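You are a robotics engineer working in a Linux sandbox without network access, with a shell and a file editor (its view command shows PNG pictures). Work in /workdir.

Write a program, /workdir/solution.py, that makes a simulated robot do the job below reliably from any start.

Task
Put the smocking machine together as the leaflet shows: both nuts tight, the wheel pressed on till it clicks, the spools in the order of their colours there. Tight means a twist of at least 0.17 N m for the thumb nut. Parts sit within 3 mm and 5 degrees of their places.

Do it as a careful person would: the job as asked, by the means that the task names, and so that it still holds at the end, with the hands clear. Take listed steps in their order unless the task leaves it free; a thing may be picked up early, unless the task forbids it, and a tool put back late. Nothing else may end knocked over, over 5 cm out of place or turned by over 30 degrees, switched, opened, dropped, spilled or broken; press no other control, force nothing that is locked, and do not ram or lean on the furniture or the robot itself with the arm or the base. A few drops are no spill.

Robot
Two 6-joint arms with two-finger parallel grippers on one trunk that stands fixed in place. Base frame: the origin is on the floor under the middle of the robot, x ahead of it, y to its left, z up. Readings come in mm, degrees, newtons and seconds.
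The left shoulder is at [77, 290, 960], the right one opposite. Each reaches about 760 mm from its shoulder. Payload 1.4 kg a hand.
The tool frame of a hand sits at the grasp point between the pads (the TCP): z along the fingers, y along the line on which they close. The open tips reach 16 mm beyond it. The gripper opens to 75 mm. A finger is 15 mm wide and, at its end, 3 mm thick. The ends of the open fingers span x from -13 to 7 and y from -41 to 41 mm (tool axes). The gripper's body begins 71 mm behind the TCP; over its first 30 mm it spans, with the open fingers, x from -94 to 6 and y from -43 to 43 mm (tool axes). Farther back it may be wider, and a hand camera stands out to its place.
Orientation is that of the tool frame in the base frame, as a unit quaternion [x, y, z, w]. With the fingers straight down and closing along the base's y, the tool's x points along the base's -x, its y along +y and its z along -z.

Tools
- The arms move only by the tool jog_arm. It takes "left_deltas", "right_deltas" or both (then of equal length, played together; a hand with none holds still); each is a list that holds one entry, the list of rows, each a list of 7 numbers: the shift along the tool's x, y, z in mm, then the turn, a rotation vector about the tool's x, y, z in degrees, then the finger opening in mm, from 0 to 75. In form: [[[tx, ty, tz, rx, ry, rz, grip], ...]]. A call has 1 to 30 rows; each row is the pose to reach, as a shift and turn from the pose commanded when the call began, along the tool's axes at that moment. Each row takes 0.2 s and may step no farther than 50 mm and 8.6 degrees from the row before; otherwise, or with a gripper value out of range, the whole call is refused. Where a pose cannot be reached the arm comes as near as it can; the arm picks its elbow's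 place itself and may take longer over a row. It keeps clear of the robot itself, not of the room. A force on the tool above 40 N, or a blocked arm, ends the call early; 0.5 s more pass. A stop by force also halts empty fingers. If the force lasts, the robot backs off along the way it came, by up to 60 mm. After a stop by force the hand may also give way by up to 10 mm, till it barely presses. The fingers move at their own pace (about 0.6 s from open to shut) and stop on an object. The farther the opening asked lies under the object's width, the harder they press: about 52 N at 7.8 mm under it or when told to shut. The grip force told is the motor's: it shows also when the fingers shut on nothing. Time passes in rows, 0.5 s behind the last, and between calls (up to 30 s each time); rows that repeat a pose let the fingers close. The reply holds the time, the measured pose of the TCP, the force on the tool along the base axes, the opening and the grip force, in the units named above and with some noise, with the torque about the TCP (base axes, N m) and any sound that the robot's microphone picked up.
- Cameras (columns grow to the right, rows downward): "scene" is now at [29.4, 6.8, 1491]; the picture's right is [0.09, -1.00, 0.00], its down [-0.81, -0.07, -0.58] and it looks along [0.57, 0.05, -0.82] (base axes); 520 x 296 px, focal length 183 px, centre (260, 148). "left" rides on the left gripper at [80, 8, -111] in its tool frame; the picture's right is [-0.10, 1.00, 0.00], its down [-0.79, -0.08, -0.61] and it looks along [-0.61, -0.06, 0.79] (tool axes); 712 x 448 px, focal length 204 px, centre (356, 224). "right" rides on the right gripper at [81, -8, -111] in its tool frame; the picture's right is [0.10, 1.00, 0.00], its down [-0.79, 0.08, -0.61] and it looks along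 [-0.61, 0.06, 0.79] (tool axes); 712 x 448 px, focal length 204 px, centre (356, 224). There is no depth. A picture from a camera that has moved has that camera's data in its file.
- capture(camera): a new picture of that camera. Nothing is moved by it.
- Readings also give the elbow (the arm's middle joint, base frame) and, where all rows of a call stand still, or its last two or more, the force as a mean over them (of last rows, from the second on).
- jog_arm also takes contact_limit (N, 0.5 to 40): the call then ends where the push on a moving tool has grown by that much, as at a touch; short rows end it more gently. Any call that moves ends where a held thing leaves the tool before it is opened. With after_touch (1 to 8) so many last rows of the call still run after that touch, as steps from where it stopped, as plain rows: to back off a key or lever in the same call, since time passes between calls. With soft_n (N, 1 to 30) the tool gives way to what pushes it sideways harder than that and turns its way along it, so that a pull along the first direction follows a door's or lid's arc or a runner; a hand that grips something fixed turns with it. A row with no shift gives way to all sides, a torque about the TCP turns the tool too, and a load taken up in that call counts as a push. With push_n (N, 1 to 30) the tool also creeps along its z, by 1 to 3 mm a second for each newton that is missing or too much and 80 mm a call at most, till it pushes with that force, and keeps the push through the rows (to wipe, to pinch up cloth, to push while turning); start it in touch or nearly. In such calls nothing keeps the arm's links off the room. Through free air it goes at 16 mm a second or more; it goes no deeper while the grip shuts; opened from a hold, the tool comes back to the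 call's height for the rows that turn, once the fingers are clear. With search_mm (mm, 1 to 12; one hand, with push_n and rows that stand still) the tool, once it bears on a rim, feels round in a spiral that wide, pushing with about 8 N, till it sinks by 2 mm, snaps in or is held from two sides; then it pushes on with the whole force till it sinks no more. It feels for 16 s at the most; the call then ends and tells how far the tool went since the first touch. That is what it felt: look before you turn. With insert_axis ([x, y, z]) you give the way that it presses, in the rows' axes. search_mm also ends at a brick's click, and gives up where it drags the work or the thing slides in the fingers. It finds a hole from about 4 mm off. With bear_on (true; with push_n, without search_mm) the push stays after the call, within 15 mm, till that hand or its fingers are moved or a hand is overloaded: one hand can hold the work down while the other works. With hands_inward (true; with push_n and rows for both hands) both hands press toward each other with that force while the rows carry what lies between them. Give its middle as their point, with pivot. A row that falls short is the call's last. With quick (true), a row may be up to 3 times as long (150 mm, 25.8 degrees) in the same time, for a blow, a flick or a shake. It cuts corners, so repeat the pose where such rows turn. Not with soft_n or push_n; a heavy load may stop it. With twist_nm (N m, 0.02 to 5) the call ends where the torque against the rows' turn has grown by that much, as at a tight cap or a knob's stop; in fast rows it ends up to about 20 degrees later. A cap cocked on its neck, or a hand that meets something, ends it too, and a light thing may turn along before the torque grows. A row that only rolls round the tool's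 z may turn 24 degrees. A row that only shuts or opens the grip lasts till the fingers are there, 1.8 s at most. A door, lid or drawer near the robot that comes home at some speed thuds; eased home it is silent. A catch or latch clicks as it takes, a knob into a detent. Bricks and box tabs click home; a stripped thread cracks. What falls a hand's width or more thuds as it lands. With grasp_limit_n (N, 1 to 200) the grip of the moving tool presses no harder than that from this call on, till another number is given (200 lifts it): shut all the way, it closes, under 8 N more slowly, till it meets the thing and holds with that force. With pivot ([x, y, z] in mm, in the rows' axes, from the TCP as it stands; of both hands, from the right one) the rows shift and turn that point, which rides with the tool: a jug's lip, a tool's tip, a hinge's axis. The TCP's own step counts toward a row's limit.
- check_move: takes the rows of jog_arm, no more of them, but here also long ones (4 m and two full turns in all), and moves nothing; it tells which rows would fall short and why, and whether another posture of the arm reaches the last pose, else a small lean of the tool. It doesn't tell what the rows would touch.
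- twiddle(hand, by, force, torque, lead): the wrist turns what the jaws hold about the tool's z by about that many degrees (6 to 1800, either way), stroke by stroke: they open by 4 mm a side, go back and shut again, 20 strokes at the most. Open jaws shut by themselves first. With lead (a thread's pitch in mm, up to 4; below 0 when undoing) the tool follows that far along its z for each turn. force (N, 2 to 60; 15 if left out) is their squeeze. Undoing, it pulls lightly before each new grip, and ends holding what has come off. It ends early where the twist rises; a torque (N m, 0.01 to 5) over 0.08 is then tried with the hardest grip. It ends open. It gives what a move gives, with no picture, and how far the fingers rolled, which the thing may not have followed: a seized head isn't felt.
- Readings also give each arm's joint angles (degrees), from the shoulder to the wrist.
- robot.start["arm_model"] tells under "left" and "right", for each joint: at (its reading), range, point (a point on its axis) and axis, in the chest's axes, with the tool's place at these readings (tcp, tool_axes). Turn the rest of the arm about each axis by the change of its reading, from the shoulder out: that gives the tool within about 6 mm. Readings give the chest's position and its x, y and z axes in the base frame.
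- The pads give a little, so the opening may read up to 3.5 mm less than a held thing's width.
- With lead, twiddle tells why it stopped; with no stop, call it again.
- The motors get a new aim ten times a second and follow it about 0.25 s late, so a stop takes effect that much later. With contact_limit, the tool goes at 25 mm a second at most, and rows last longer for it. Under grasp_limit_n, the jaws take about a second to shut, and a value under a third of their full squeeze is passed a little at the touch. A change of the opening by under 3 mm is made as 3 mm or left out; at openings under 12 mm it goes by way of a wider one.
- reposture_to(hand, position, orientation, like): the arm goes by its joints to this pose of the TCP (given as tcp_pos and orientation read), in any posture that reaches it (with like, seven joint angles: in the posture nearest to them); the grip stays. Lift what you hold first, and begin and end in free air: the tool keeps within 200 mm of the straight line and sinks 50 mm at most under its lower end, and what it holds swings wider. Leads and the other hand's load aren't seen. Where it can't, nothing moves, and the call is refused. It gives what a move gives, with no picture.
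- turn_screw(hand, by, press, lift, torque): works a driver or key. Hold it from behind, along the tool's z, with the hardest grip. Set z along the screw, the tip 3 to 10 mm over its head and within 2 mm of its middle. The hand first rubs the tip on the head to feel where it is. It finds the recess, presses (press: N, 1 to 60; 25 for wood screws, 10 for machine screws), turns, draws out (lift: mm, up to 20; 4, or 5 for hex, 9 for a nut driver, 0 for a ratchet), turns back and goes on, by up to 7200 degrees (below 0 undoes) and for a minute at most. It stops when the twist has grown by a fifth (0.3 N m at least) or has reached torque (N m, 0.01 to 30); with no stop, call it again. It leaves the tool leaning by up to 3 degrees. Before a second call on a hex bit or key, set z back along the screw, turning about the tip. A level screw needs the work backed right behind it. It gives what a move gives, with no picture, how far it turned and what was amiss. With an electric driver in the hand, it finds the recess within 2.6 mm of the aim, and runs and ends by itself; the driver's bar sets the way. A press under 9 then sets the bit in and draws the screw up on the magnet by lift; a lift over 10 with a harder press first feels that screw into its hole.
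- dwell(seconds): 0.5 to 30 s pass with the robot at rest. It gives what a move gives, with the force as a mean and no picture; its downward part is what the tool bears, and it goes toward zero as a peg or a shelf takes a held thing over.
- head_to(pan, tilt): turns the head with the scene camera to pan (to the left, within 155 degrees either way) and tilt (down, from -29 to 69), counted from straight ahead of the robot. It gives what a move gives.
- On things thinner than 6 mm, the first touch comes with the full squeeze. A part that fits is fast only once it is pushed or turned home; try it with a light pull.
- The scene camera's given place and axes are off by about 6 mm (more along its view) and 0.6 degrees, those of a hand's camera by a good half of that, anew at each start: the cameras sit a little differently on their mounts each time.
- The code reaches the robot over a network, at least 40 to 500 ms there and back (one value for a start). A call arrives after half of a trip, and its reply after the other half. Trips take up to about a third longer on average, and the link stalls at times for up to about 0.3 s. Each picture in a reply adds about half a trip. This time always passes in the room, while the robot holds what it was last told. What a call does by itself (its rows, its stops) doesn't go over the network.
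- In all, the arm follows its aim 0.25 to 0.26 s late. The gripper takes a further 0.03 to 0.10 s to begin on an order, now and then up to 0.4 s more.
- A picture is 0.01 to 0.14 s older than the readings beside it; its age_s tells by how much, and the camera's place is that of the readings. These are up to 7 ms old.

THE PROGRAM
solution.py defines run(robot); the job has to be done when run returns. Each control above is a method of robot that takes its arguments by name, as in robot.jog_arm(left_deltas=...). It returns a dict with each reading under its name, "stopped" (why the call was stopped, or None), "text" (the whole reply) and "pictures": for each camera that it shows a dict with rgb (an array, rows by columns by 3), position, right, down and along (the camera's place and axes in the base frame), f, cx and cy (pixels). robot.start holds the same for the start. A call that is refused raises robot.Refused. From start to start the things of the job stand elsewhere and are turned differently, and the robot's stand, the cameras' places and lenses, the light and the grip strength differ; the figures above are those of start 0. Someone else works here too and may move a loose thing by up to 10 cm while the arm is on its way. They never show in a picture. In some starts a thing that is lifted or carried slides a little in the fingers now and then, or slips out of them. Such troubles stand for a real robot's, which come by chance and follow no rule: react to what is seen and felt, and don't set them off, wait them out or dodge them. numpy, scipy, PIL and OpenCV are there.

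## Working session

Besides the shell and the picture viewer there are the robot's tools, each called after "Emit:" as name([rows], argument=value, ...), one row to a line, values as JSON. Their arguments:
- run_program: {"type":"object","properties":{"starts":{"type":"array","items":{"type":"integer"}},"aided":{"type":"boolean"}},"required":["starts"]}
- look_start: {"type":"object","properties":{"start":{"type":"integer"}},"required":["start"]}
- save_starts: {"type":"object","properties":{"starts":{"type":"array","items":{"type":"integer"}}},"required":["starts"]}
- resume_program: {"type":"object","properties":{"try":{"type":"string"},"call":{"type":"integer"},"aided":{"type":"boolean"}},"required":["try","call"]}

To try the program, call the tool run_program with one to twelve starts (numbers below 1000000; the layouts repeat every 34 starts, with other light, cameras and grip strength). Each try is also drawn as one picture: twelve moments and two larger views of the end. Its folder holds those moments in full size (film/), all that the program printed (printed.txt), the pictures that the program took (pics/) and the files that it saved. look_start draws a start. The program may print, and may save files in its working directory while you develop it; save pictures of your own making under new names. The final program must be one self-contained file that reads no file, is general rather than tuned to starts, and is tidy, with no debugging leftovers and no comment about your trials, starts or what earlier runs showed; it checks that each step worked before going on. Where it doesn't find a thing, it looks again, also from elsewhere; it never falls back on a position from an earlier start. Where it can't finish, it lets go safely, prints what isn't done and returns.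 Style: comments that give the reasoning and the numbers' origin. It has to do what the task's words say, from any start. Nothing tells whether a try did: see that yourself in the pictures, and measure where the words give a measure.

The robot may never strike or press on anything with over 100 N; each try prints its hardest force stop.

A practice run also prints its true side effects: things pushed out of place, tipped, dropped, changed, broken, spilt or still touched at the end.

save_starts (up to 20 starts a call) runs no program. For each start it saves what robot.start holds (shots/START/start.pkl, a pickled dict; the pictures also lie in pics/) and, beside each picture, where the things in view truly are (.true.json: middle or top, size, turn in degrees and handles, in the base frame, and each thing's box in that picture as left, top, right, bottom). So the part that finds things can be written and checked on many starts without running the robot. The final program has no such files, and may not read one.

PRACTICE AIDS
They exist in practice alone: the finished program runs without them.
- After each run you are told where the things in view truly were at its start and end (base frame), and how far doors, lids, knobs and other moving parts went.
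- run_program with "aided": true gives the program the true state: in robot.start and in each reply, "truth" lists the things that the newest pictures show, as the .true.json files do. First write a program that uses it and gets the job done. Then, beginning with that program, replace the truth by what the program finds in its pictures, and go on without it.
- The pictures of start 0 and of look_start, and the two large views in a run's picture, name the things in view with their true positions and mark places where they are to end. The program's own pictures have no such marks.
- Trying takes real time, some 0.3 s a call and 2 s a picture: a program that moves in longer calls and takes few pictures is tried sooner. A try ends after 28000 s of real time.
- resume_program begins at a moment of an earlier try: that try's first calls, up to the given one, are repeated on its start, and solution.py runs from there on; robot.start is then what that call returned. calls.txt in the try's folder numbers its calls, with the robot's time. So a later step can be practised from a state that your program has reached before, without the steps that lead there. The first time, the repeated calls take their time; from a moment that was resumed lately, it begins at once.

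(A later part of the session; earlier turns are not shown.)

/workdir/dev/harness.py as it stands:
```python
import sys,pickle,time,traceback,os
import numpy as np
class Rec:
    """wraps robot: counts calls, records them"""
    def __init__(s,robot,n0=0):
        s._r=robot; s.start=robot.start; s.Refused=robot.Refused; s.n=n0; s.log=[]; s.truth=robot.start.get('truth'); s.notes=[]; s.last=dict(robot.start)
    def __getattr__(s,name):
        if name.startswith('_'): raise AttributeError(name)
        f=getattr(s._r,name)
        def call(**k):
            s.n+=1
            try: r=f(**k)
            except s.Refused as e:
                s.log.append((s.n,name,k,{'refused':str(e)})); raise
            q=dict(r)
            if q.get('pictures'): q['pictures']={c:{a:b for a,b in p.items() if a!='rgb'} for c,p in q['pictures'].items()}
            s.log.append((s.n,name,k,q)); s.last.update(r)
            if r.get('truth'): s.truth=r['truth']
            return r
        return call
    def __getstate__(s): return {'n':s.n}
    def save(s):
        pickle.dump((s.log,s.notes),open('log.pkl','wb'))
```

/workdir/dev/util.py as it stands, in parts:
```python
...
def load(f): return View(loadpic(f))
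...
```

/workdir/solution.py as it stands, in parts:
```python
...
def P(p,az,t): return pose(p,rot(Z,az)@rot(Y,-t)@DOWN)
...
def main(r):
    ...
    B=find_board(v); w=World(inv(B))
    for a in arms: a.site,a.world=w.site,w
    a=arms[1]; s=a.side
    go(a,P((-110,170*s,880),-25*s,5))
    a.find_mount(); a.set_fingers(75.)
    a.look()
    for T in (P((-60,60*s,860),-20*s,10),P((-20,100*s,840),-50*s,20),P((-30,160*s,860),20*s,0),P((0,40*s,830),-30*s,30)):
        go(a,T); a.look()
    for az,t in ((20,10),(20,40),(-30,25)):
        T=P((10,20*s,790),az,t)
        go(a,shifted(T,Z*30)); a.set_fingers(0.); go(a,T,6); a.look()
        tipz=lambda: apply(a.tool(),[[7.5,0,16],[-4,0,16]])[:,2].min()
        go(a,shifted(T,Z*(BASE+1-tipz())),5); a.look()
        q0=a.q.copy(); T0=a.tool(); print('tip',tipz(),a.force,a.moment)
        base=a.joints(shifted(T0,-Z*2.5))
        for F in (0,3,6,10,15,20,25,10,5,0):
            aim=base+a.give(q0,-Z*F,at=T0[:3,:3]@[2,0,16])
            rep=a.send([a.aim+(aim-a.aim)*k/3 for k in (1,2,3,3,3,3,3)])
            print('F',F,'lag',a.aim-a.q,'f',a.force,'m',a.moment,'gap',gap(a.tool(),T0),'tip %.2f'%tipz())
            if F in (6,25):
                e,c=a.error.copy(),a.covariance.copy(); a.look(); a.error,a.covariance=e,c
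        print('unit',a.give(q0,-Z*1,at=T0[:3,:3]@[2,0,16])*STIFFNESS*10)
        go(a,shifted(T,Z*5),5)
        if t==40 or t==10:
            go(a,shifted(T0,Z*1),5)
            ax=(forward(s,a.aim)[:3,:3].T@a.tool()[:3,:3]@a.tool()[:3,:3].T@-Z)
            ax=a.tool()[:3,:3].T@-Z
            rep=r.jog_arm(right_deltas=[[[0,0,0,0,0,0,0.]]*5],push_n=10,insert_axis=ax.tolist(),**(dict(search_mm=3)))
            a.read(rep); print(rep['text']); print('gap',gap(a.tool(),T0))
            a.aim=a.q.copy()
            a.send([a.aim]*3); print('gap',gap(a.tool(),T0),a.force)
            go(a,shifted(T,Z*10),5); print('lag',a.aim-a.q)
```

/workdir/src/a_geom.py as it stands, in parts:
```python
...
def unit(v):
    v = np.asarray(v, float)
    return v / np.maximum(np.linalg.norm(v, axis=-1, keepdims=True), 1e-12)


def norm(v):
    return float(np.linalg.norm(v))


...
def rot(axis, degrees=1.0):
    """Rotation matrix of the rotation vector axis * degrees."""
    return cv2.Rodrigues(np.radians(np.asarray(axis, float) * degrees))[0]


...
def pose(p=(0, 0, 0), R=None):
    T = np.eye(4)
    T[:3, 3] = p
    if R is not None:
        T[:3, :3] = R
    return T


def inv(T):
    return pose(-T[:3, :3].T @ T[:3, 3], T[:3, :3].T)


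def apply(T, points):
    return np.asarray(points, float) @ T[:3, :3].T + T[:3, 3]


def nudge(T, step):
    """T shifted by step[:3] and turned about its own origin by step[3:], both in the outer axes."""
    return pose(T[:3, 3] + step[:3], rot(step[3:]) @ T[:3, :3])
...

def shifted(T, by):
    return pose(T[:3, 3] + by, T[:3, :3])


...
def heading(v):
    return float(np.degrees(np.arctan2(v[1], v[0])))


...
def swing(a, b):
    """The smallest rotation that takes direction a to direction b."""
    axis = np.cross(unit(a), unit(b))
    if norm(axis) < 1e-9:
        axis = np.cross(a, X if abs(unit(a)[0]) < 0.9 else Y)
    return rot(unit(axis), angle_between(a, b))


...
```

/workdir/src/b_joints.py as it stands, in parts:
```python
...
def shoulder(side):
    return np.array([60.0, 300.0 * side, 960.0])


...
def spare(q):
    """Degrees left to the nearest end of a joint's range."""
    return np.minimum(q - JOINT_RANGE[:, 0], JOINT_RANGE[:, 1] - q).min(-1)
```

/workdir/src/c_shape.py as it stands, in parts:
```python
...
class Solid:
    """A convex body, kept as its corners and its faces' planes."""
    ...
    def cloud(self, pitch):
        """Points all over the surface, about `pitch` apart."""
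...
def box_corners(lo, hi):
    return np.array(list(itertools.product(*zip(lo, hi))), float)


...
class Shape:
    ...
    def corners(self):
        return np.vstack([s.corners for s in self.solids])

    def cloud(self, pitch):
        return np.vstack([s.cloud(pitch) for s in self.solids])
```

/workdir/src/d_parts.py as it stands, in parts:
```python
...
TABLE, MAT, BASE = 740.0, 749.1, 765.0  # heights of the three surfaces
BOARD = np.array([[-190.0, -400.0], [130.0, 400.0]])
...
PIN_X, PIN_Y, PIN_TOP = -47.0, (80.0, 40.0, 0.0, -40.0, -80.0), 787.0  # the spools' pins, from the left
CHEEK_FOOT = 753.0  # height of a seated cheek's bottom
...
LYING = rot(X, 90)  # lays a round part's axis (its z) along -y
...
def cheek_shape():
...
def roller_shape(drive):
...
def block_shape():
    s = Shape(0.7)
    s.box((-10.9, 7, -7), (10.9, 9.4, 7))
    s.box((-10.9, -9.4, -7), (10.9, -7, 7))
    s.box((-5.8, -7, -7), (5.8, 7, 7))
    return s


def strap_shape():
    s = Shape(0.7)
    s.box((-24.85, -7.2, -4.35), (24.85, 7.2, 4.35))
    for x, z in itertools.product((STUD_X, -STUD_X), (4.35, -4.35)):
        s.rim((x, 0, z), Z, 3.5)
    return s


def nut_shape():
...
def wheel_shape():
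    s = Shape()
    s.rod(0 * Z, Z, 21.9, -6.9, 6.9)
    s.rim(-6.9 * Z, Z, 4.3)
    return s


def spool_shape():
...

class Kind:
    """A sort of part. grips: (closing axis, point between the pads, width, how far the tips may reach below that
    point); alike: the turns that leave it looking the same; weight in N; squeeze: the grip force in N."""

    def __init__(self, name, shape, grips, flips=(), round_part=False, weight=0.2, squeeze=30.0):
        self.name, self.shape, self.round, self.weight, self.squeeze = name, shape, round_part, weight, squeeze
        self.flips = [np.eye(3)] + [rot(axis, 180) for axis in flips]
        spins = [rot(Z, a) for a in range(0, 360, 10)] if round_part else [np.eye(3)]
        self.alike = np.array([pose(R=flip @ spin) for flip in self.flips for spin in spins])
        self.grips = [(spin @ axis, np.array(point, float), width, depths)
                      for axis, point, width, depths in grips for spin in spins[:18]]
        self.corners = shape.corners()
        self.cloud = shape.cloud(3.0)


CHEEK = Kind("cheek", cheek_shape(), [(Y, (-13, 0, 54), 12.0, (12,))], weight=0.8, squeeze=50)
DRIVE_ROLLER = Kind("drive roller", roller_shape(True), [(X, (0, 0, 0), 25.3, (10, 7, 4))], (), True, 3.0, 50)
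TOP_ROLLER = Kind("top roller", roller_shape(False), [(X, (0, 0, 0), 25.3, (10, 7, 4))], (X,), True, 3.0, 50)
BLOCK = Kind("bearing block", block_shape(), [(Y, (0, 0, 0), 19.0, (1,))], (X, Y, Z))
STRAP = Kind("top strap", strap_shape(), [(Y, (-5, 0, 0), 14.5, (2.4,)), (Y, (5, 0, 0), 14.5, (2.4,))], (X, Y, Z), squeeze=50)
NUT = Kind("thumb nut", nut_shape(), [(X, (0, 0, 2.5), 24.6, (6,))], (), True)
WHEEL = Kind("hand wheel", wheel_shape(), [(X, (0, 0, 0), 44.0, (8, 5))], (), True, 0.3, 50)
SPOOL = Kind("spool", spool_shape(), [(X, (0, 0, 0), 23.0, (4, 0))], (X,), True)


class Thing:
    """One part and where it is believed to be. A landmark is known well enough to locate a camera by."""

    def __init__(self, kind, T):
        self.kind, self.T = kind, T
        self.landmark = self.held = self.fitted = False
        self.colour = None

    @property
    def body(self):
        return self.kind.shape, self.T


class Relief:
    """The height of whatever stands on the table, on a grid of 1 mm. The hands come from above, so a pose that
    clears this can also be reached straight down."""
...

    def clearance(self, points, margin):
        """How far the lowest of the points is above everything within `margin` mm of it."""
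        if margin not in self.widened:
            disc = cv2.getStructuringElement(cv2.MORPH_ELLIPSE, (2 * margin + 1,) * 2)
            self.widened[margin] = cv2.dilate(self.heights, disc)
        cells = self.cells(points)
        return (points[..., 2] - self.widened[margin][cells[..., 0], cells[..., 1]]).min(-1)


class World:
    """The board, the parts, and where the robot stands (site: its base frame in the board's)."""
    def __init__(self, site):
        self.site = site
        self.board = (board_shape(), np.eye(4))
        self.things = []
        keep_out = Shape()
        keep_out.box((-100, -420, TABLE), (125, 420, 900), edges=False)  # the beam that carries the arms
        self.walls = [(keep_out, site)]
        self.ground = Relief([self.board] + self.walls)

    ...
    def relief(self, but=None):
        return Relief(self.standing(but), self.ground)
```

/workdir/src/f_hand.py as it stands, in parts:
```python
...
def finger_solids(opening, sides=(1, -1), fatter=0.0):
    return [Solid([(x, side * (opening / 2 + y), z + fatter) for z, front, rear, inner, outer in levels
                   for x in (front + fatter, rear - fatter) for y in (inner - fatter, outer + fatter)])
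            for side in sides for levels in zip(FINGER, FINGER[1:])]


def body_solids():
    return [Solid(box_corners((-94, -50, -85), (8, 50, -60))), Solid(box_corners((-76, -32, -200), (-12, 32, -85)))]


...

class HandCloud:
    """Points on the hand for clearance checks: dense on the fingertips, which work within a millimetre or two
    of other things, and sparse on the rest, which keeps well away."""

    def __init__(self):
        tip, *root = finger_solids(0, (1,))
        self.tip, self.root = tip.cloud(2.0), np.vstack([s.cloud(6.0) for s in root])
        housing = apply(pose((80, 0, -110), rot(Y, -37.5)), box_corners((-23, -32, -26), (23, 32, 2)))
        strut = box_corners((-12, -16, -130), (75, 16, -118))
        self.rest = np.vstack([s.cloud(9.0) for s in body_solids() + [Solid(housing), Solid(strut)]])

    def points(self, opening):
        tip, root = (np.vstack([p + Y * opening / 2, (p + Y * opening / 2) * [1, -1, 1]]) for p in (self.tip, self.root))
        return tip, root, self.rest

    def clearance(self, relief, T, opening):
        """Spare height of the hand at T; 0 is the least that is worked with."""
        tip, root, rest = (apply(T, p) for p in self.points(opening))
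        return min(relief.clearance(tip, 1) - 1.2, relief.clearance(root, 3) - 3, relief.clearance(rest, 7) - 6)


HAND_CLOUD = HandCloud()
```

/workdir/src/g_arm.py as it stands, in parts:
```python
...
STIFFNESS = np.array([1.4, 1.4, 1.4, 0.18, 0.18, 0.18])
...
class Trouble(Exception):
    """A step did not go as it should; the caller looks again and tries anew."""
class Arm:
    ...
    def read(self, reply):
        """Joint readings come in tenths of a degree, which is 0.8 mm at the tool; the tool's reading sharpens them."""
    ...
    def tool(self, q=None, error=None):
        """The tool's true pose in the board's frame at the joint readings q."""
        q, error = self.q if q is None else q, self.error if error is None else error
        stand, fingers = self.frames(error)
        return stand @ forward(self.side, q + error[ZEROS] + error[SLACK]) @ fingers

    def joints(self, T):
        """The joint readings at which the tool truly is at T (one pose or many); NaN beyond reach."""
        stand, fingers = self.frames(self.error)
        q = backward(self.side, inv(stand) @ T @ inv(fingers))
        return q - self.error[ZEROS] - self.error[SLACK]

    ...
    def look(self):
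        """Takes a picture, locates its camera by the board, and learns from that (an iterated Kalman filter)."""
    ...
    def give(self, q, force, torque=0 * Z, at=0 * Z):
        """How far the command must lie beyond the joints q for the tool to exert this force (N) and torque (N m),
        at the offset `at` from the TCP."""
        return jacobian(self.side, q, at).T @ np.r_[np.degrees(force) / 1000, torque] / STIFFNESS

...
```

```bash
cd /workdir && sed -i 's/^STIFFNESS = .*/STIFFNESS = np.array([6.0, 6.0, 6.0, 0.8, 0.8, 0.8])/' src/g_arm.py && python - <<'EOF'
s=open('solution.py').read()
s=s.replace("for az,t in ((20,10),(20,40),(-30,25)):","for az,t,sd in ((20,10,0),(20,40,0),(-30,25,0),(20,-15,0),(30,15,25)):")
s=s.replace("T=P((10,20*s,790),az,t)","T=P((10 if t>0 else -20,20*s if t>0 else -150,790 if t>0 else 774),az,t)@pose(R=rot(X,sd))\n        if spare(a.joints(T))<0: print('skip'); continue")
s=s.replace("Z*(BASE+1-tipz())","Z*((BASE if t>0 else MAT)+1-tipz())")
s=s.replace("for F in (0,3,6,10,15,20,25,10,5,0):","for F in (0,3,6,10,14,18,10,5,0):")
s=s.replace("""            if F in (6,25):
                e,c=a.error.copy(),a.covariance.copy(); a.look(); a.error,a.covariance=e,c
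""","""            e,c=a.error.copy(),a.covariance.copy(); v=a.look(); a.error,a.covariance=e,c
            r.notes.append((az,t,sd,F,a.q.copy(),a.aim.copy(),a.force,a.moment,a.tool(),v.T@inv(a.mount),T0,q0))
""")
s=s.replace("        print('unit',a.give(q0,-Z*1,at=T0[:3,:3]@[2,0,16])*STIFFNESS*10)\n","")
s=s.replace("print(rep['text'])","print({k:v for k,v in rep.items() if not k.startswith('left') and k!='text'})")
open('solution.py','w').write(s)
EOF
```

```text
(no output)
```

Emit:
run_program(starts=[7])

```text
start 7: the program ran to its end; ended at 307 s after 153 calls; force stops 0; side effects: none; picture: runs/012_start7/film.png
truly, at the start (base frame, mm): slotted cheek middle [510.0, 185.0, 793.0], turned -90.0 degrees; bearing block middle [389.0, 179.0, 756.0], turned -164.0 degrees; top strap middle [255.0, 134.0, 744.0], turned -17.0 degrees; slotted cheek middle [510.0, 115.0, 793.0], turned -90.0 degrees; bearing block middle [510.0, 270.0, 756.0], turned 30.0 degrees; top strap middle [373.0, 61.0, 753.0], turned -20.0 degrees; drive roller middle [460.0, -360.0, 767.0], turned 180.0 degrees; top roller middle [530.0, -350.0, 767.0], turned 180.0 degrees; gathering spool middle [510.0, 34.0, 764.0], turned 101.0 degrees; gathering spool middle [384.0, 280.0, 764.0], turned 41.0 degrees; gathering spool middle [330.0, 50.0, 764.0], turned -90.0 degrees; gathering spool middle [306.0, 203.0, 764.0], turned -90.0 degrees; gathering spool middle [410.0, 222.0, 764.0], turned -76.0 degrees; thumb nut middle [360.0, -255.0, 756.0], turned -135.0 degrees; thumb nut middle [313.0, -181.0, 756.0], turned -173.0 degrees; hand wheel middle [336.0, -420.0, 773.0], turned 180.0 degrees
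truly, at the end (base frame, mm): slotted cheek middle [510.0, 184.0, 793.0], turned -90.0 degrees; bearing block middle [389.0, 178.0, 756.0], turned -164.0 degrees; top strap middle [255.0, 134.0, 744.0], turned -17.0 degrees; slotted cheek middle [510.0, 114.0, 793.0], turned -90.0 degrees; bearing block middle [510.0, 269.0, 756.0], turned 30.0 degrees; top strap middle [373.0, 60.0, 753.0], turned -20.0 degrees; drive roller middle [460.0, -361.0, 767.0], turned -180.0 degrees; top roller middle [530.0, -351.0, 767.0], turned 180.0 degrees; gathering spool middle [510.0, 33.0, 764.0], turned 101.0 degrees; gathering spool middle [384.0, 279.0, 764.0], turned 41.0 degrees; gathering spool middle [330.0, 49.0, 764.0], turned -90.0 degrees; gathering spool middle [306.0, 202.0, 764.0], turned -90.0 degrees; gathering spool middle [410.0, 221.0, 764.0], turned -76.0 degrees; thumb nut middle [360.0, -256.0, 756.0], turned -135.0 degrees; thumb nut middle [313.0, -182.0, 756.0], turned -173.0 degrees; smocking machine base middle [461.0, -101.0, 768.0], turned -90.0 degrees
   6.47  -0.48] tip 749.02
look right 0.76 2437 [ 0.58  1.1  -0.22  0.12 -0.43  0.2 ]
F 5 lag [ 0.52 -0.62 -1.95 -4.15 -1.72 -0.54] f [-1.81  0.55  3.47] m [-0.03  0.05  0.07] gap [-27.29 -13.28  -1.58  -2.78   6.47  -0.54] tip 749.28
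look right 0.76 2457 [ 0.62  1.12 -0.5   0.16 -0.47  0.21]
F 0 lag [ 0.42 -0.86 -1.53 -3.23 -1.72 -0.54] f [-6.48 -0.94  2.66] m [ 0.04 -0.01  0.03] gap [-23.78 -12.65  -1.11  -2.77   5.76  -0.43] tip 749.71
look right 0.75 2505 [ 0.76  0.92 -0.96  0.27 -0.54  0.07]
look right 0.74 2332 [-1.25  0.29 -0.33 -0.06  0.01 -0.12]
look right 0.74 2345 [-0.6   0.42 -0.34  0.06  0.01 -0.03]
tip 764.7268381746487 [-0.26  0.17  2.74] [0.   0.1  0.03]
F 0 lag [-0.37 -0.68  0.62 -1.31 -1.38 -0.1 ] f [-2.24  3.12 15.49] m [-0.07  0.07  0.03] gap [-1.24 -2.81 -2.76 -1.81  0.21  0.06] tip 762.24
look right 0.74 2270 [ 0.1   2.45  1.3   0.12 -0.6   0.35]
F 3 lag [-0.39 -0.88  1.31 -1.93 -1.66 -0.01] f [-2.15  3.66 16.72] m [-0.05  0.01  0.04] gap [-1.17 -2.64 -3.13 -2.07  0.54  0.12] tip 761.91
look right 0.74 2269 [-0.01  2.49  1.54  0.06 -0.66  0.33]
F 6 lag [-0.52 -0.56  0.75 -1.52 -2.14  0.06] f [ 1.77  7.24 18.47] m [-0.17  0.14  0.04] gap [-3.08 -3.69 -4.5  -2.36  0.57  0.22] tip 760.59
look right 0.40 1174 [-2.37  3.02 -0.42 -0.53 -0.36  0.14]
F 10 lag [-0.54 -0.2   0.49 -1.1  -2.65  0.12] f [ 1.54  8.61 21.13] m [-0.19  0.14 -0.01] gap [-3.49 -4.25 -5.23 -2.44  0.4   0.21] tip 759.88
look right 0.39 1164 [-2.19  2.94 -1.16 -0.52 -0.65  0.16]
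F 14 lag [-0.53  0.09  0.46 -0.9  -3.    0.21] f [ 1.42  8.95 24.03] m [-0.19  0.14 -0.01] gap [-3.65 -4.47 -5.75 -2.43  0.36  0.22] tip 759.35
look right 0.37 1110 [-2.08  3.14 -1.06 -0.54 -0.7   0.09]
F 18 lag [-0.58  0.32  0.47 -0.8  -3.35  0.32] f [ 0.73  8.25 27.05] m [-0.17  0.11 -0.02] gap [-4.22 -4.54 -6.4  -2.49  0.41  0.29] tip 758.71
look right 0.34 999 [-0.91  2.46 -1.17 -0.35 -0.52  0.02]
F 10 lag [-0.54 -0.23  0.49 -1.11 -2.76  0.13] f [-1.    7.17 22.39] m [-0.14  0.08 -0.01] gap [-3.45 -4.57 -5.35 -2.58  0.36  0.24] tip 759.77
look right 0.40 1183 [-2.34  3.39 -0.94 -0.52 -0.65  0.11]
F 5 lag [-0.51 -0.45  0.41 -1.19 -2.23  0.09] f [ 0.16  8.71 18.81] m [-0.21  0.01 -0.04] gap [-2.91 -4.24 -4.34 -2.47  0.32  0.3 ] tip 760.77
look right 0.36 1075 [-2.33  2.43  0.14 -0.44 -0.15  0.2 ]
F 0 lag [-0.42 -0.77  0.61 -1.33 -1.71 -0.08] f [ 1.4   7.74 16.27] m [-0.22  0.11  0.04] gap [-1.27 -3.47 -3.06 -2.26  0.14  0.19] tip 762.01
look right 0.73 2241 [-0.04  3.31  1.47  0.11 -0.65  0.28]
```

```bash
cd /workdir && grep -v "^look" runs/012_start7/printed.txt | cut -c1-900
```

```text
board [448.54 -98.63   0.05] [-0.    0.   -0.14] 0.84
mount right 0.88 [-4.13  1.19  1.98 -0.31  0.08  0.28]
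tip 766.1229580423775 [-0.24 -0.28  2.76] [-0.02  0.09  0.09]
F 0 lag [-0.03  0.25  0.14 -0.42  0.03  0.12] f [-0.29  0.12  1.96] m [0.   0.02 0.01] gap [-0.24  0.18 -0.2   0.01  0.03  0.11] tip 765.93
F 3 lag [-0.05  0.35 -0.11 -0.15  0.09  0.08] f [-4.97 -2.17  3.32] m [ 0.   -0.04 -0.06] gap [-1.78 -0.28 -2.39 -0.06  0.27  0.08] tip 763.75
F 6 lag [ 0.06  0.46  0.12 -0.2   0.17  0.1 ] f [-3.24 -1.36  5.68] m [-0.05 -0.02  0.01] gap [-1.52 -0.86 -2.7  -0.04  0.35  0.  ] tip 763.45
F 10 lag [-0.06  0.74  0.17 -0.04  0.1   0.07] f [ 4.11  1.73 10.49] m [-0.1   0.18  0.02] gap [-1.95 -0.47 -3.2  -0.12  0.33  0.06] tip 762.95
F 14 lag [0.05 1.08 0.04 0.31 0.15 0.06] f [ 3.99  1.63 13.9 ] m [-0.16  0.2   0.02] gap [-2.05 -1.29 -3.97 -0.08  0.29 -0.05] tip 762.17
F 18 lag [-0.09  1.22  0.23  0.34  0.18  0.04] f [ 2.73  1.24 18.12] m [-0.14  0.23  0.03] gap [-2.76 -0.64 -4.88 -0.14  0.42  0.06] tip 761.28
F 10 lag [-0.05  0.53  0.5  -0.39  0.11  0.07] f [ 3.09  1.7  10.33] m [-0.04  0.14  0.03] gap [-1.89 -0.58 -3.51 -0.19  0.51  0.02] tip 762.66
F 5 lag [ 0.05  0.39  0.05 -0.22  0.08  0.1 ] f [-4.3  -1.45  5.18] m [-0.05  0.    0.  ] gap [-1.61 -1.12 -3.1  -0.11  0.36 -0.04] tip 763.05
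F 0 lag [-0.12  0.14 -0.15 -0.11  0.01  0.1 ] f [5.31 2.   2.45] m [-0.06  0.13  0.  ] gap [-1.06  0.23 -2.35 -0.02  0.1   0.09] tip 763.78
{'stopped': None, 'clock': 113.2, 'right_tcp_pos': [465.6, -115.8, 783.8], 'right_orientation': [-0.162, 0.98, 0.04, 0.112], 'right_force': [4.2, 1.9, 11.2], 'right_mean force': [-0.73, -0.41, 10.38], 'right_moment': [-0.06, 0.2, 0.11], 'right_gripper_width': 0.0, 'right_grip_force': 44.8, 'right_joint angles': [23.4, 45.5, 0.0, 86.1, 34.8, 88.6, 4.8], 'right_elbow': [251.0, -217.0, 1145.1], "right joints allow a turn about the tool's z of": [110.0, -120.0], 'the right tool went since the first touch': [-0.1, -0.2, 0.1], 'chest position': [-0.2, -0.2, 960.1], 'chest axes': [[1.0, 0.0, 0.0002], [0.0, 1.0, -0.0001], [-0.0002, 0.0001, 1.0]], 'head pan, tilt': [-2.7, 62.0], 'pictures': {}}
gap [-1.18 -2.41 -3.62  0.63 -0.41 -0.21]
gap [-1.15 -2.4  -3.61  0.64 -0.42 -0.31] [ 3.83  1.99 11.26]
lag [ 0.07 -0.53 -1.07  1.16  0.38  0.46]
tip 766.136042395009 [ 0.34 -0.16  3.35] [0.01 0.1  0.02]
F 0 lag [ 0.15 -0.1  -0.18  0.39  0.03  0.05] f [-6.11 -2.74  9.57] m [-0.04  0.21  0.02] gap [ 0.36 -0.52 -3.07  0.06 -0.16 -0.04] tip 763.07
F 3 lag [ 0.11  0.03 -0.26  1.55  0.02  0.17] f [-3.21 -1.23 12.44] m [-0.04  0.21 -0.04] gap [ 0.69 -0.12 -3.54  0.12 -0.48  0.1 ] tip 762.64
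F 6 lag [0.17 0.09 0.04 2.12 0.03 0.18] f [-7.7  -3.37 13.77] m [-0.02  0.05 -0.03] gap [ 1.49 -0.11 -3.86  0.13 -0.53  0.07] tip 762.31
F 10 lag [ 0.09  0.29 -0.05  3.3  -0.02  0.14] f [-5.68 -2.35 19.35] m [-0.08  0.24  0.02] gap [ 0.84  0.15 -4.91  0.17 -0.64  0.1 ] tip 761.28
F 14 lag [ 0.09  0.48 -0.05  4.39 -0.03  0.14] f [-7.99 -3.35 24.32] m [-0.11  0.25 -0.02] gap [ 0.65  0.06 -5.74  0.2  -0.74  0.11] tip 760.45
F 18 lag [ 0.14  0.5   0.35  4.77 -0.13  0.17] f [-9.67 -3.74 26.61] m [-0.03  0.16 -0.05] gap [ 0.46 -0.69 -7.21 -0.02 -0.47  0.04] tip 758.95
F 10 lag [ 0.17  0.25 -0.09  3.6  -0.08  0.16] f [-4.69 -1.86 19.14] m [-0.11  0.17 -0.03] gap [ 1.6  -0.23 -5.1   0.19 -0.83  0.02] tip 761.10
F 5 lag [ 0.09 -0.06 -0.    2.25 -0.1   0.16] f [-6.9  -3.17 11.74] m [-0.02  0.    0.  ] gap [ 2.14  0.53 -4.05  0.14 -0.77  0.06] tip 762.15
F 0 lag [ 0.02 -0.32 -0.1   1.27 -0.11  0.27] f [-1.42 -0.66  5.98] m [-0.01  0.17  0.  ] gap [ 2.79  1.26 -2.92  0.12 -0.9   0.19] tip 763.28
{'stopped': None, 'clock': 178.3, 'right_tcp_pos': [458.7, -120.7, 790.9], 'right_orientation': [-0.156, 0.906, 0.092, 0.383], 'right_force': [1.6, 2.0, 1.5], 'right_mean force': [-2.37, -0.87, 10.4], 'right_moment': [0.02, -0.06, -0.07], 'right_gripper_width': 0.0, 'right_grip_force': 44.4, 'right_joint angles': [23.9, 28.3, 0.0, 129.4, -24.2, 90.5, 4.2], 'right_elbow': [193.0, -241.1, 1192.1], "right joints allow a turn about the tool's z of": [110.0, -120.0], 'the right tool went since the first touch': [-0.6, -0.9, -0.5], 'chest position': [-0.1, -0.1, 959.9], 'chest axes': [[1.0, 0.0, 0.0], [0.0, 1.0, 0.0], [0.0, 0.0, 1.0]], 'head pan, tilt': [-2.7, 62.0], 'pictures': {}}
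gap [-3.   -3.54 -2.86  2.04 -4.03  0.88]
gap [-3.24 -3.65 -2.93  1.97 -3.84  0.88] [1.27 2.25 0.87]
lag [-0.16 -1.01 -0.08 -3.72 -0.45  0.13]
tip 763.9182073915338 [-6.19 -3.66  4.82] [0.04 0.02 0.02]
F 0 lag [-0.07 -0.55  1.02 -1.93 -0.61 -0.1 ] f [-1.86 -0.37 17.73] m [-0.02  0.05  0.08] gap [-1.63 -2.18 -2.38 -1.1   0.88 -0.12] tip 761.59
F 3 lag [-0.11 -0.33  0.74 -1.66 -0.88 -0.19] f [ 1.43  2.9  20.65] m [-0.1   0.19  0.07] gap [-3.06 -3.19 -3.69 -1.32  0.97 -0.2 ] tip 760.29
F 6 lag [-0.12 -0.14  0.67 -1.43 -1.   -0.19] f [ 1.42  3.15 23.12] m [-0.09  0.14  0.06] gap [-3.7  -3.47 -4.45 -1.38  1.02 -0.19] tip 759.53
F 10 lag [-0.1   0.12  0.73 -1.22 -1.09 -0.18] f [ 1.15  3.62 26.08] m [-0.1   0.16  0.06] gap [-4.01 -3.74 -4.97 -1.38  1.06 -0.21] tip 759.01
F 14 lag [-0.25  0.07  1.06 -1.33 -1.45 -0.28] f [ 1.8   3.18 27.28] m [-0.09  0.14  0.1 ] gap [-4.82 -3.77 -6.41 -1.72  1.26 -0.2 ] tip 757.58
F 18 lag [-0.2   0.35  0.59 -0.57 -1.48 -0.28] f [-1.28  3.08 27.43] m [-0.13  0.    0.05] gap [-6.16 -4.63 -8.72 -1.67  1.31 -0.25] tip 755.27
F 10 lag [-0.18  0.03  0.84 -1.41 -1.33 -0.39] f [-0.78  3.22 26.44] m [-0.12  0.03  0.04] gap [-4.29 -3.98 -5.43 -1.64  1.07 -0.36] tip 758.55
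F 5 lag [-0.2  -0.48  1.24 -2.07 -1.24 -0.41] f [-1.5   1.91 22.8 ] m [-0.04  0.06  0.05] gap [-3.01 -3.35 -4.17 -1.72  1.07 -0.36] tip 759.81
F 0 lag [-0.2  -0.58  0.94 -1.91 -1.09 -0.42] f [-2.29  1.45 18.32] m [-0.15  0.01  0.09] gap [-1.94 -2.84 -3.09 -1.55  0.72 -0.37] tip 760.87
tip 750.5387318587098 [-6.97 -0.29  2.99] [-0.04 -0.13  0.02]
F 0 lag [ 0.38 -0.4  -1.58 -2.07 -1.12 -0.52] f [2.2  2.46 8.06] m [ 0.11 -0.09  0.03] gap [-18.29  -8.88  -1.49  -1.91   4.15  -0.47] tip 749.24
F 3 lag [ 0.35 -0.53 -1.41 -3.19 -1.47 -0.53] f [-4.4  -0.14  6.31] m [ 0.08 -0.05  0.05] gap [-20.99 -10.13  -1.21  -2.32   4.98  -0.38] tip 749.56
F 6 lag [ 0.41 -0.16 -2.1  -3.47 -1.64 -0.52] f [6.04 2.03 6.72] m [ 0.03 -0.01  0.06] gap [-24.01 -11.45  -1.63  -2.49   5.4   -0.41] tip 749.17
F 10 lag [ 0.4  -0.17 -1.83 -4.26 -1.71 -0.52] f [-4.09  0.5   9.17] m [ 0.02 -0.02  0.02] gap [-24.32 -11.5   -2.1   -2.53   5.61  -0.42] tip 748.71
F 14 lag [ 0.45 -0.17 -1.78 -5.17 -1.8  -0.53] f [ 5.95  2.18 11.07] m [0.05 0.02 0.01] gap [-26.21 -12.24  -2.47  -2.63   6.15  -0.49] tip 748.37
F 18 lag [ 0.48 -0.29 -1.3  -6.06 -1.9  -0.54] f [-0.93  1.36 12.15] m [-0.06  0.    0.06] gap [-26.08 -12.48  -2.97  -2.68   6.37  -0.53] tip 747.89
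F 10 lag [ 0.47 -0.27 -2.07 -4.76 -1.81 -0.52] f [2.22 0.81 5.32] m [ 0.01  0.09 -0.01] gap [-27.76 -12.96  -1.85  -2.76   6.47  -0.48] tip 749.02
F 5 lag [ 0.52 -0.62 -1.95 -4.15 -1.72 -0.54] f [-1.81  0.55  3.47] m [-0.03  0.05  0.07] gap [-27.29 -13.28  -1.58  -2.78   6.47  -0.54] tip 749.28
F 0 lag [ 0.42 -0.86 -1.53 -3.23 -1.72 -0.54] f [-6.48 -0.94  2.66] m [ 0.04 -0.01  0.03] gap [-23.78 -12.65  -1.11  -2.77   5.76  -0.43] tip 749.71
tip 764.7268381746487 [-0.26  0.17  2.74] [0.   0.1  0.03]
F 0 lag [-0.37 -0.68  0.62 -1.31 -1.38 -0.1 ] f [-2.24  3.12 15.49] m [-0.07  0.07  0.03] gap [-1.24 -2.81 -2.76 -1.81  0.21  0.06] tip 762.24
F 3 lag [-0.39 -0.88  1.31 -1.93 -1.66 -0.01] f [-2.15  3.66 16.72] m [-0.05  0.01  0.04] gap [-1.17 -2.64 -3.13 -2.07  0.54  0.12] tip 761.91
F 6 lag [-0.52 -0.56  0.75 -1.52 -2.14  0.06] f [ 1.77  7.24 18.47] m [-0.17  0.14  0.04] gap [-3.08 -3.69 -4.5  -2.36  0.57  0.22] tip 760.59
F 10 lag [-0.54 -0.2   0.49 -1.1  -2.65  0.12] f [ 1.54  8.61 21.13] m [-0.19  0.14 -0.01] gap [-3.49 -4.25 -5.23 -2.44  0.4   0.21] tip 759.88
F 14 lag [-0.53  0.09  0.46 -0.9  -3.    0.21] f [ 1.42  8.95 24.03] m [-0.19  0.14 -0.01] gap [-3.65 -4.47 -5.75 -2.43  0.36  0.22] tip 759.35
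F 18 lag [-0.58  0.32  0.47 -0.8  -3.35  0.32] f [ 0.73  8.25 27.05] m [-0.17  0.11 -0.02] gap [-4.22 -4.54 -6.4  -2.49  0.41  0.29] tip 758.71
F 10 lag [-0.54 -0.23  0.49 -1.11 -2.76  0.13] f [-1.    7.17 22.39] m [-0.14  0.08 -0.01] gap [-3.45 -4.57 -5.35 -2.58  0.36  0.24] tip 759.77
F 5 lag [-0.51 -0.45  0.41 -1.19 -2.23  0.09] f [ 0.16  8.71 18.81] m [-0.21  0.01 -0.04] gap [-2.91 -4.24 -4.34 -2.47  0.32  0.3 ] tip 760.77
F 0 lag [-0.42 -0.77  0.61 -1.33 -1.71 -0.08] f [ 1.4   7.74 16.27] m [-0.22  0.11  0.04] gap [-1.27 -3.47 -3.06 -2.26  0.14  0.19] tip 762.01
```

```bash
cd /workdir && python - <<'EOF'
s=open('src/d_parts.py').read()
a=s.index('class Kind:'); b=s.index('class Thing:')
s=s[:a]+'''class Kind:
    """A sort of part.
    grips: closing axis, point between the pads, width, how far the tips may reach past that point (best first), cost;
    rests: the axes that point up when it lies still, the usual one first;
    flips: the axes about which half a turn leaves it the same, as any turn about z does for a round part;
    weight in N."""

    def __init__(self, name, shape, grips, rests, flips=(), round_part=False, weight=0.2):
        self.name, self.shape, self.round, self.weight = name, shape, round_part, weight
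        self.rests = [swing(up, Z) for up in rests]
        self.flips = [np.eye(3)] + [rot(axis, 180) for axis in flips]
        spins = [rot(Z, a) for a in range(0, 360, 10)] if round_part else [np.eye(3)]
        self.alike = np.array([pose(R=flip @ spin) for flip in self.flips for spin in spins])
        self.corners, self.cloud = shape.corners(), shape.cloud(3.0)
        grasps = []  # the tool's pose in the part's frame, coming from all round each closing axis
        for axis, point, width, depths, cost in grips:
            for y, angle, depth in itertools.product((axis, -axis), range(0, 360, 5), depths):
                z = rot(axis, angle) @ np.roll(axis, 1)
                T = pose(point, np.c_[np.cross(y, z), y, z]) @ pose(Z * depth - TIP_MIDDLE)
                grasps.append((T, width, cost + 0.25 * abs(depths[0] - depth)))
        self.grasps, self.widths, self.costs = map(np.array, zip(*grasps))

    def resting(self, R, x, y, level):
        """Its pose when it is turned by R and its lowest point is at that level."""
        return pose((x, y, level - (self.corners @ R[2]).min()), R)


TIP_MIDDLE = np.array([1.75, 0, 16])  # the middle of the fingers' end edge, in the tool frame
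CHEEK = Kind("cheek", cheek_shape(), [(Y, (-14, 0, 52), 12.0, (10,), 0), (X, (0, 0, 55), 49.6, (6, 3, 0), 4)],
             (Z, Y, -Y, X, -X), weight=0.8)
DRIVE_ROLLER = Kind("drive roller", roller_shape(True), [(X, (0, 0, 0), 25.3, (9, 6, 4), 0)], (X,), (), True, 3.0)
TOP_ROLLER = Kind("top roller", roller_shape(False), [(X, (0, 0, 0), 25.3, (9, 6, 4), 0)], (X,), (X,), True, 3.0)
BLOCK = Kind("bearing block", block_shape(), [(Y, (0, 0, 0), 19.0, (3, 1, 0, -1, -2), 0), (X, (0, 0, 0), 21.8, (3, 1, -1), 4),
                                              (Z, (0, 0, 0), 14.0, (3, 1, -1), 4)], (Z, X, Y), (X, Y, Z))
STRAP = Kind("top strap", strap_shape(), [(Y, (0, 0, 0), 14.5, (2, 1, 0, -1), 0), (X, (0, 0, 0), 49.7, (2, 0, -1), 4)],
             (Z, Y), (X, Y, Z))
NUT = Kind("thumb nut", nut_shape(), [(X, (0, 0, 2.5), 24.6, (5, 3, 1), 0)], (Z, X, -Z), (), True)
WHEEL = Kind("hand wheel", wheel_shape(), [(X, (0, 0, 0), 44.0, (5, 3, 1), 0)], (X, Z, -Z), (), True, 0.3)
SPOOL = Kind("spool", spool_shape(), [(X, (0, 0, 0), 23.0, (4, 1, -2), 0)], (Z, X), (X,), True)


'''+s[b:]
s=s.replace("""        self.walls = [(keep_out, site)]
""","""        self.walls = [(keep_out, site)]
""")
s=s.replace('''    def clearance(self, points, margin):
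        """How far the lowest of the points is above everything within `margin` mm of it."""
        if margin not in self.widened:
            disc = cv2.getStructuringElement(cv2.MORPH_ELLIPSE, (2 * margin + 1,) * 2)
            self.widened[margin] = cv2.dilate(self.heights, disc)
        cells = self.cells(points)
        return (points[..., 2] - self.widened[margin][cells[..., 0], cells[..., 1]]).min(-1)
''','''    def height(self, points, margin):
        """The height of the highest thing within `margin` mm of each point."""
        if margin not in self.widened:
            disc = cv2.getStructuringElement(cv2.MORPH_ELLIPSE, (2 * margin + 1,) * 2)
            self.widened[margin] = cv2.dilate(self.heights, disc)
        cells = self.cells(points)
        return self.widened[margin][cells[..., 0], cells[..., 1]]

    def clearance(self, points, margin):
        return (points[..., 2] - self.height(points, margin)).min(-1)
''')
open('src/d_parts.py','w').write(s)

s=open('src/a_geom.py').read()
s=s.replace('''def apply(T, points):
    return np.asarray(points, float) @ T[:3, :3].T + T[:3, 3]
''','''def apply(T, points):
    """The points moved by the pose T; an array of poses gives a set of points for each."""
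    if T.ndim > 2:
        return np.asarray(points, float) @ T[..., :3, :3].swapaxes(-1, -2) + T[..., None, :3, 3]
    return np.asarray(points, float) @ T[:3, :3].T + T[:3, 3]
''')
s=s.replace('''def shifted(T, by):
    return pose(T[:3, 3] + by, T[:3, :3])
''','''def shifted(T, by):
    return pose(by) @ T
''')
open('src/a_geom.py','w').write(s)

s=open('src/f_hand.py').read()
a=s.index('class HandCloud:')
s=s[:a]+'''class HandCloud:
    """Points on the hand for clearance checks: dense on the fingertips, which work within a millimetre or two
    of other things, and sparse on the rest, which keeps well away."""

    def __init__(self):
        tip, *root = finger_solids(0, (1,))
        housing = apply(pose((80, 0, -110), rot(Y, -37.5)), box_corners((-23, -32, -26), (23, 32, 2)))
        strut = box_corners((-12, -16, -130), (75, 16, -118))
        rest = body_solids() + [Solid(housing), Solid(strut)]
        self.fine = tip.cloud(2.5), np.vstack([s.cloud(7.0) for s in root]), np.vstack([s.cloud(12.0) for s in rest])
        self.rough = tip.corners, np.vstack([s.corners for s in root]), np.vstack([s.corners for s in rest])

    def points(self, opening, rough=False):
        tip, root, rest = self.rough if rough else self.fine
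        return [np.vstack([p + Y * opening / 2, (p + Y * opening / 2) * [1, -1, 1]]) for p in (tip, root)] + [rest]

    def clearance(self, relief, T, opening, rough=False, wider=0):
        """Spare height of the hand at one pose or many; 0 is the least that is worked with. A rough check takes
        the corners only: quick, and right wherever it finds no room."""
        margins = ((1, 1.0), (3, 3.0), (8, 6.0))  # sideways and below: for the tips, the fingers' roots, the rest
        return np.min([relief.clearance(apply(T, points), beside + wider) - below
                       for points, (beside, below) in zip(self.points(opening, rough), margins)], axis=0)


HAND_CLOUD = HandCloud()
'''
open('src/f_hand.py','w').write(s)
EOF
cat > src/i_plan.py <<'EOF'
from h_board import *
# ----------------------------------------------------------------------------
# Choosing the arm and the grasp, and the stops on the way where one grasp does not serve both ends
# ----------------------------------------------------------------------------

# From the wrist's pitch joint to the fingertips. A push along this line does not bend the soft wrist.
STIFF_LINE = unit([44, 0, 256])
PICK_ROOM, RELEASE_ROOM = 8.0, 5.0  # mm by which the fingers open past a part's width, at the least


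class Station:
    """A pose in which a part is taken or left, and what each way of holding it there costs (inf: can't be done).
    way: the line along which it comes and goes; care: how much a stiff push along that line matters."""

    def __init__(self, kind, T, way=Z * 30, room=PICK_ROOM, care=1.0, allowed=None):
        self.kind, self.T, self.way, self.room, self.care, self.allowed = kind, T, way, room, care, allowed
        self.tools = (T @ kind.alike)[:, None] @ kind.grasps  # by likeness of the part and by grasp
        self.costs, self.checked = None, False

    def rate(self, arms, relief):
        self.costs = np.full((len(arms), *self.tools.shape[:2]), np.inf)
        likely = (self.tools[..., 2, 2] < -0.35) & (np.abs(self.tools[..., 2, 1]) < 0.55)
        if self.allowed:
            likely &= self.allowed(self.tools)
        like, grasp = np.nonzero(likely)
        tools = self.tools[like, grasp]
        clear = self.clearance(relief, tools, grasp, rough=True) >= 0
        like, grasp, tools = like[clear], grasp[clear], tools[clear]
        off_line = np.degrees(np.arccos(np.clip(-(tools[:, :3, :3] @ STIFF_LINE) @ unit(self.way), -1, 1)))
        cost = self.kind.costs[grasp] / 2 + self.care * (off_line / 40) ** 2 + 12 * tools[:, 2, 1] ** 2
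        for costs, arm in zip(self.costs, arms):
            left = np.minimum(spare(arm.joints(tools)), spare(arm.joints(shifted(tools, self.way))))
            costs[like, grasp] = np.where(left > 2, cost + (np.maximum(22 - left, 0) / 12) ** 2, np.inf)
        return self

    def clearance(self, relief, tools, grasp, **options):
        """The fingers sweep from the part's width out to the opening that lets it in."""
        clearance = np.zeros(len(tools))
        for width in np.unique(self.kind.widths[grasp]):
            for some in np.array_split(np.flatnonzero(self.kind.widths[grasp] == width), len(tools) // 200 + 1):
                clearance[some] = np.min([HAND_CLOUD.clearance(relief, tools[some], width + more, **options)
                                          for more in (0, self.room)], axis=0)
        return clearance

    def check(self, relief):
        """Strikes out what the rough check let through, and marks down what passes narrowly."""
        like, grasp = np.nonzero(np.isfinite(self.costs).any(0))
        tools = self.tools[like, grasp]
        roomy = self.clearance(relief, tools, grasp, wider=3) >= 0
        like, grasp, tools = like[~roomy], grasp[~roomy], tools[~roomy]
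        self.costs[:, like, grasp] += np.where(self.clearance(relief, tools, grasp) >= 0, 0.7, np.inf)
        self.checked = True
        return self


class Move:
    """One carry: the arm, the grasp's number, and the part's pose (of its likenesses) at both ends."""

    def __init__(self, arms, start, end):
        total = start.costs.min(1) + end.costs.min(1)
        k, self.grasp = np.unravel_index(total.argmin(), total.shape)
        self.arm, self.cost, self.end = arms[k], total.min(), end
        self.taken, self.left = (s.T @ s.kind.alike[s.costs[k, :, self.grasp].argmin()] for s in (start, end))


def free_spots(thing, relief, arms):
    """Level places on the mat with room all round the part: the best for each arm, and the best for both."""
    x, y = np.meshgrid(np.arange(-170, 110, 10.0), np.arange(-380, 381, 10.0))
    spots = np.c_[x.ravel(), y.ravel(), np.full(x.size, MAT)]
    radius = int(np.linalg.norm(np.ptp(thing.kind.corners, axis=0)) / 2)
    inside = ((spots[:, :2] > BOARD[0] + radius + 12) & (spots[:, :2] < BOARD[1] - radius - 12)).all(1)
    crowding = sum(relief.height(spots, radius + room) > MAT + 1 for room in (8, 16, 25, 40, 60))
    spots, crowding = spots[inside & (crowding < 5)], crowding[inside & (crowding < 5)]
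    # An arm has the widest choice of postures some 380 mm from its shoulder.
    reach = [np.abs(np.linalg.norm((spots - apply(arm.site, shoulder(arm.side)))[:, :2], axis=1) - 380) for arm in arms]
    return [spots[k] for k in {(r + 30 * crowding).argmin() for r in reach + [np.max(reach, axis=0)] if len(r)}]


def stops(thing, relief, arms):
    """Stations at which the part may be put down on the way. It may be let go leaning a little, and drops flat."""
    kind = thing.kind
    for spot, rest in itertools.product(free_spots(thing, relief, arms), kind.rests):
        turns = 1 if kind.round and abs(rest[2, 2]) > 0.9 else 12 if len(kind.flips) > 1 else 24
        for k in range(turns):
            yield Station(kind, kind.resting(rot(Z, 15 * k) @ rest, *spot), care=1.5).rate(arms, relief)


def next_move(thing, goal, arms, relief):
    """The first carry of the cheapest series, of three at most, that brings the part to the goal station."""
    start = Station(thing.kind, thing.T).rate(arms, relief).check(relief)
    goal.rate(arms, relief).check(relief)
    direct, extra = Move(arms, start, goal), 9.0  # what one more carry costs
    if direct.cost < extra + 3:
        return direct
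    between = list(stops(thing, relief, arms))
    while between:
        first, last = (s.costs.min(1).ravel() for s in (start, goal))
        costs = np.array([s.costs.min(1).ravel() for s in between])
        to, onward = (costs + first).min(1) + extra, (costs + last).min(1)
        second = (costs + onward[:, None]).min(0) + extra
        totals = np.array([to + onward, to + (costs + second).min(1)])
        hops, k = np.unravel_index(totals.argmin(), totals.shape)
        if totals.min() >= direct.cost:
            break
        series = [k, (costs + costs[k] + onward[:, None]).min(1).argmin()][:hops + 1]
        if all(between[n].checked for n in series):
            move = Move(arms, start, between[k])
            move.cost = totals.min()
            return move
        for n in series:
            if not between[n].checked:
                between[n].check(relief)
    if not np.isfinite(direct.cost):
        raise Trouble("no grasp brings the %s to its place" % thing.kind.name)
    return direct
EOF
cat > dev/truthlib.py <<'EOF'
import sys; sys.path[:0]=['/workdir/src','/workdir/dev']
import json,pickle
from i_plan import *
np.set_printoptions(precision=2,suppress=True,linewidth=190)
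KINDS={'slotted cheek':CHEEK,'bearing block':BLOCK,'top strap':STRAP,'drive roller':DRIVE_ROLLER,'top roller':TOP_ROLLER,'gathering spool':SPOOL,'thumb nut':NUT,'hand wheel':WHEEL}
def truth(s):
    T={}
    for c in ('scene','left','right'):
        for t in json.load(open(f'/workdir/shots/{s%34}/pics/000_{c}.true.json'))['things']: T[(t['name'],tuple(t['centre']))]=t
    return list(T.values())
def board_of(tr):
    c=[t for t in tr if t['name']=='top roller'][0]['centre']; return pose((c[0]-70,c[1]+250,0))
def thing_of(t,B):
    k=KINDS[t['name']]; p=apply(inv(B),t['centre']); yaw=t['yaw']+90; tilt=t['tilt']
    if k is CHEEK: return Thing(k,pose((p[0],p[1],751)))
    if k is DRIVE_ROLLER: return Thing(k,pose((p[0],-250,766.8),LYING))
    if k is TOP_ROLLER: return Thing(k,pose((p[0],p[1],766.8),LYING))
    if k is WHEEL: return Thing(k,pose((-123.7,-320,773.3),LYING))
    R=rot(Z,yaw)@rot(X,tilt)
    return Thing(k,pose(p,R))
def things_of(tr,B): return [thing_of(t,B) for t in tr if t['name'] in KINDS]
EOF
cat > dev/t31.py <<'EOF'
from truthlib import *
import time
from types import SimpleNamespace as NS
def tiltof(T): return 'az%d t%d s%d'%(heading(-T[:3,0]+T[:3,2]*0),np.degrees(np.arcsin(-T[2,0])),np.degrees(np.arcsin(T[2,1])))
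D=CHEEK_FOOT+34
for s in map(int,sys.argv[1:]):
    tr=truth(s); B=board_of(tr); w=World(inv(B)); w.things=things_of(tr,B)
    rb=NS(start=pickle.load(open(f'/workdir/shots/{s}/start.pkl','rb')))
    arms=[Arm(rb,h) for h in ('left','right')]
    for a in arms: a.site,a.world=w.site,w
    G=[(CHEEK,pose((25,-85,CHEEK_FOOT)),25),(CHEEK,pose((25,85,CHEEK_FOOT)),25),(DRIVE_ROLLER,pose((25,0,D),LYING),55),(BLOCK,pose((25,-85,D+13)),40),(BLOCK,pose((25,85,D+13)),40),
       (TOP_ROLLER,pose((25,0,D+26),LYING),30),(STRAP,pose((25,-85,D+37.3)),25),(STRAP,pose((25,85,D+37.3)),25),(NUT,pose((41.5,-85,D+48.5)),20),(NUT,pose((41.5,85,D+48.5)),20),(WHEEL,pose((25,-106,D),LYING),0)]+[(SPOOL,pose((-47,y,780)),30) for y in PIN_Y]
    print('==',s,B[:2,3])
    for k,T,up in G:
        c=[t for t in w.things if t.kind is k and not t.fitted]
        if not c: continue
        th=min(c,key=lambda t:norm(t.T[:3,3]-T[:3,3])); t0=time.time(); out=''
        for n in range(4):
            try:
                goal=Station(k,T,Z*up if up else -Y*25,RELEASE_ROOM,4.0 if up else 1.0)
                m=next_move(th,goal,arms,w.relief(th))
            except Trouble as e: out+=' FAIL'; break
            g=k.grasps[m.grasp]
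            out+=' | %s c%.1f [%s]->[%s] d%.1f'%(m.arm.name[0],m.cost,tiltof(m.taken@g),tiltof(m.left@g),k.costs[m.grasp])
            th.T=m.left
            if m.end is goal: break
            out+=' at %s'%m.left[:3,3].round()
        th.T=T; th.fitted=True
        print('%-8s'%k.name[-6:],out,'%.1fs'%(time.time()-t0))
EOF
export OMP_NUM_THREADS=1; python dev/t31.py 7 21
```

```text
== 7 [ 460. -100.]
cheek     | r c3.0 [az0 t40 s0]->[az0 t40 s0] d0.0 0.2s
cheek     | l c0.1 [az0 t15 s0]->[az0 t15 s0] d0.0 0.1s
roller    | r c0.0 [az90 t9 s0]->[az90 t9 s0] d0.0 0.4s
 block    | l c10.7 [az-74 t9 s0]->[az0 t9 s0] d0.0 at [-160.   20.  756.] | r c1.7 [az0 t9 s0]->[az0 t9 s0] d1.0 6.1s
 block    | l c2.3 [az-60 t20 s0]->[az0 t20 s0] d1.2 0.2s
roller    | r c0.0 [az-90 t10 s0]->[az90 t10 s0] d0.0 0.6s
 strap    | r c4.1 [az-20 t5 s0]->[az90 t4 s0] d4.0 0.2s
 strap    | r c16.3 [az73 t34 s0]->[az0 t34 s0] d0.8 at [ -20. -240.  753.] | r c4.8 [az-90 t15 s0]->[az90 t14 s0] d4.5 6.1s
mb nut    | r c0.0 [az45 t9 s0]->[az90 t9 s0] d0.0 0.8s
mb nut    | r c0.3 [az-63 t19 s0]->[az-10 t19 s0] d0.0 0.8s
 wheel    | r c3.2 [az-90 t-35 s0]->[az-90 t-35 s0] d0.0 0.3s
spool     | l c0.0 [az-90 t10 s0]->[az-90 t10 s0] d0.0 2.1s
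spool     | l c0.7 [az70 t0 s0]->[az-149 t0 s0] d0.0 1.2s
spool     | l c0.2 [az-90 t15 s0]->[az-49 t15 s0] d0.0 1.9s
spool     | l c0.7 [az-76 t24 s0]->[az-80 t24 s0] d0.0 1.6s
spool     | l c1.3 [az81 t29 s0]->[az-49 t29 s0] d0.0 1.7s
== 21 [ 560. -150.]
cheek     | r c5.1 [az0 t49 s0]->[az0 t49 s0] d0.0 0.1s
cheek     | l c3.9 [az0 t45 s0]->[az0 t45 s0] d0.0 0.1s
roller    | r c1.0 [az90 t10 s0]->[az91 t9 s-10] d0.0 0.3s
 block    | l c11.5 [az-40 t20 s0]->[az-75 t20 s0] d0.0 at [-160.   20.  756.] | r c2.3 [az105 t20 s0]->[az0 t20 s0] d1.2 5.3s
 block    | l c13.4 [az-72 t20 s0]->[az-60 t20 s0] d0.0 at [-160.   20.  756.] | r c4.2 [az-60 t24 s0]->[az0 t24 s0] d1.2 5.3s
roller    | r c2.3 [az-93 t9 s19]->[az91 t9 s-10] d0.0 0.4s
 strap    FAIL 6.0s
 strap    | r c44.4 [az11 t10 s0]->[az-45 t10 s0] d4.0 at [-150.   30.  756.] | r c30.9 [az-45 t50 s0]->[az149 t-39 s0] d4.8 at [-150.   30.  753.] | r c12.8 [az149 t-35 s0]->[az-90 t-35 s0] d4.5 18.4s
mb nut    | r c0.6 [az11 t20 s0]->[az9 t20 s0] d0.0 0.6s
mb nut    | r c11.6 [az-15 t41 s19]->[az140 t-45 s0] d1.0 0.3s
 wheel    | r c4.0 [az-90 t-19 s0]->[az-86 t-19 s10] d0.0 0.3s
spool     | r c0.0 [az90 t9 s0]->[az80 t9 s0] d0.0 1.6s
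spool     | l c3.6 [az-54 t39 s0]->[az-19 t39 s0] d0.0 0.8s
spool     | l c3.7 [az-80 t40 s0]->[az-20 t40 s0] d0.0 1.1s
spool     | l c5.3 [az-68 t49 s0]->[az-19 t49 s0] d0.0 1.3s
spool     | l c9.4 [az98 t14 s0]->[az0 t14 s0] d0.0 at [-60. 170. 764.] | r c0.3 [az70 t19 s0]->[az-19 t20 s0] d0.0 9.1s
```

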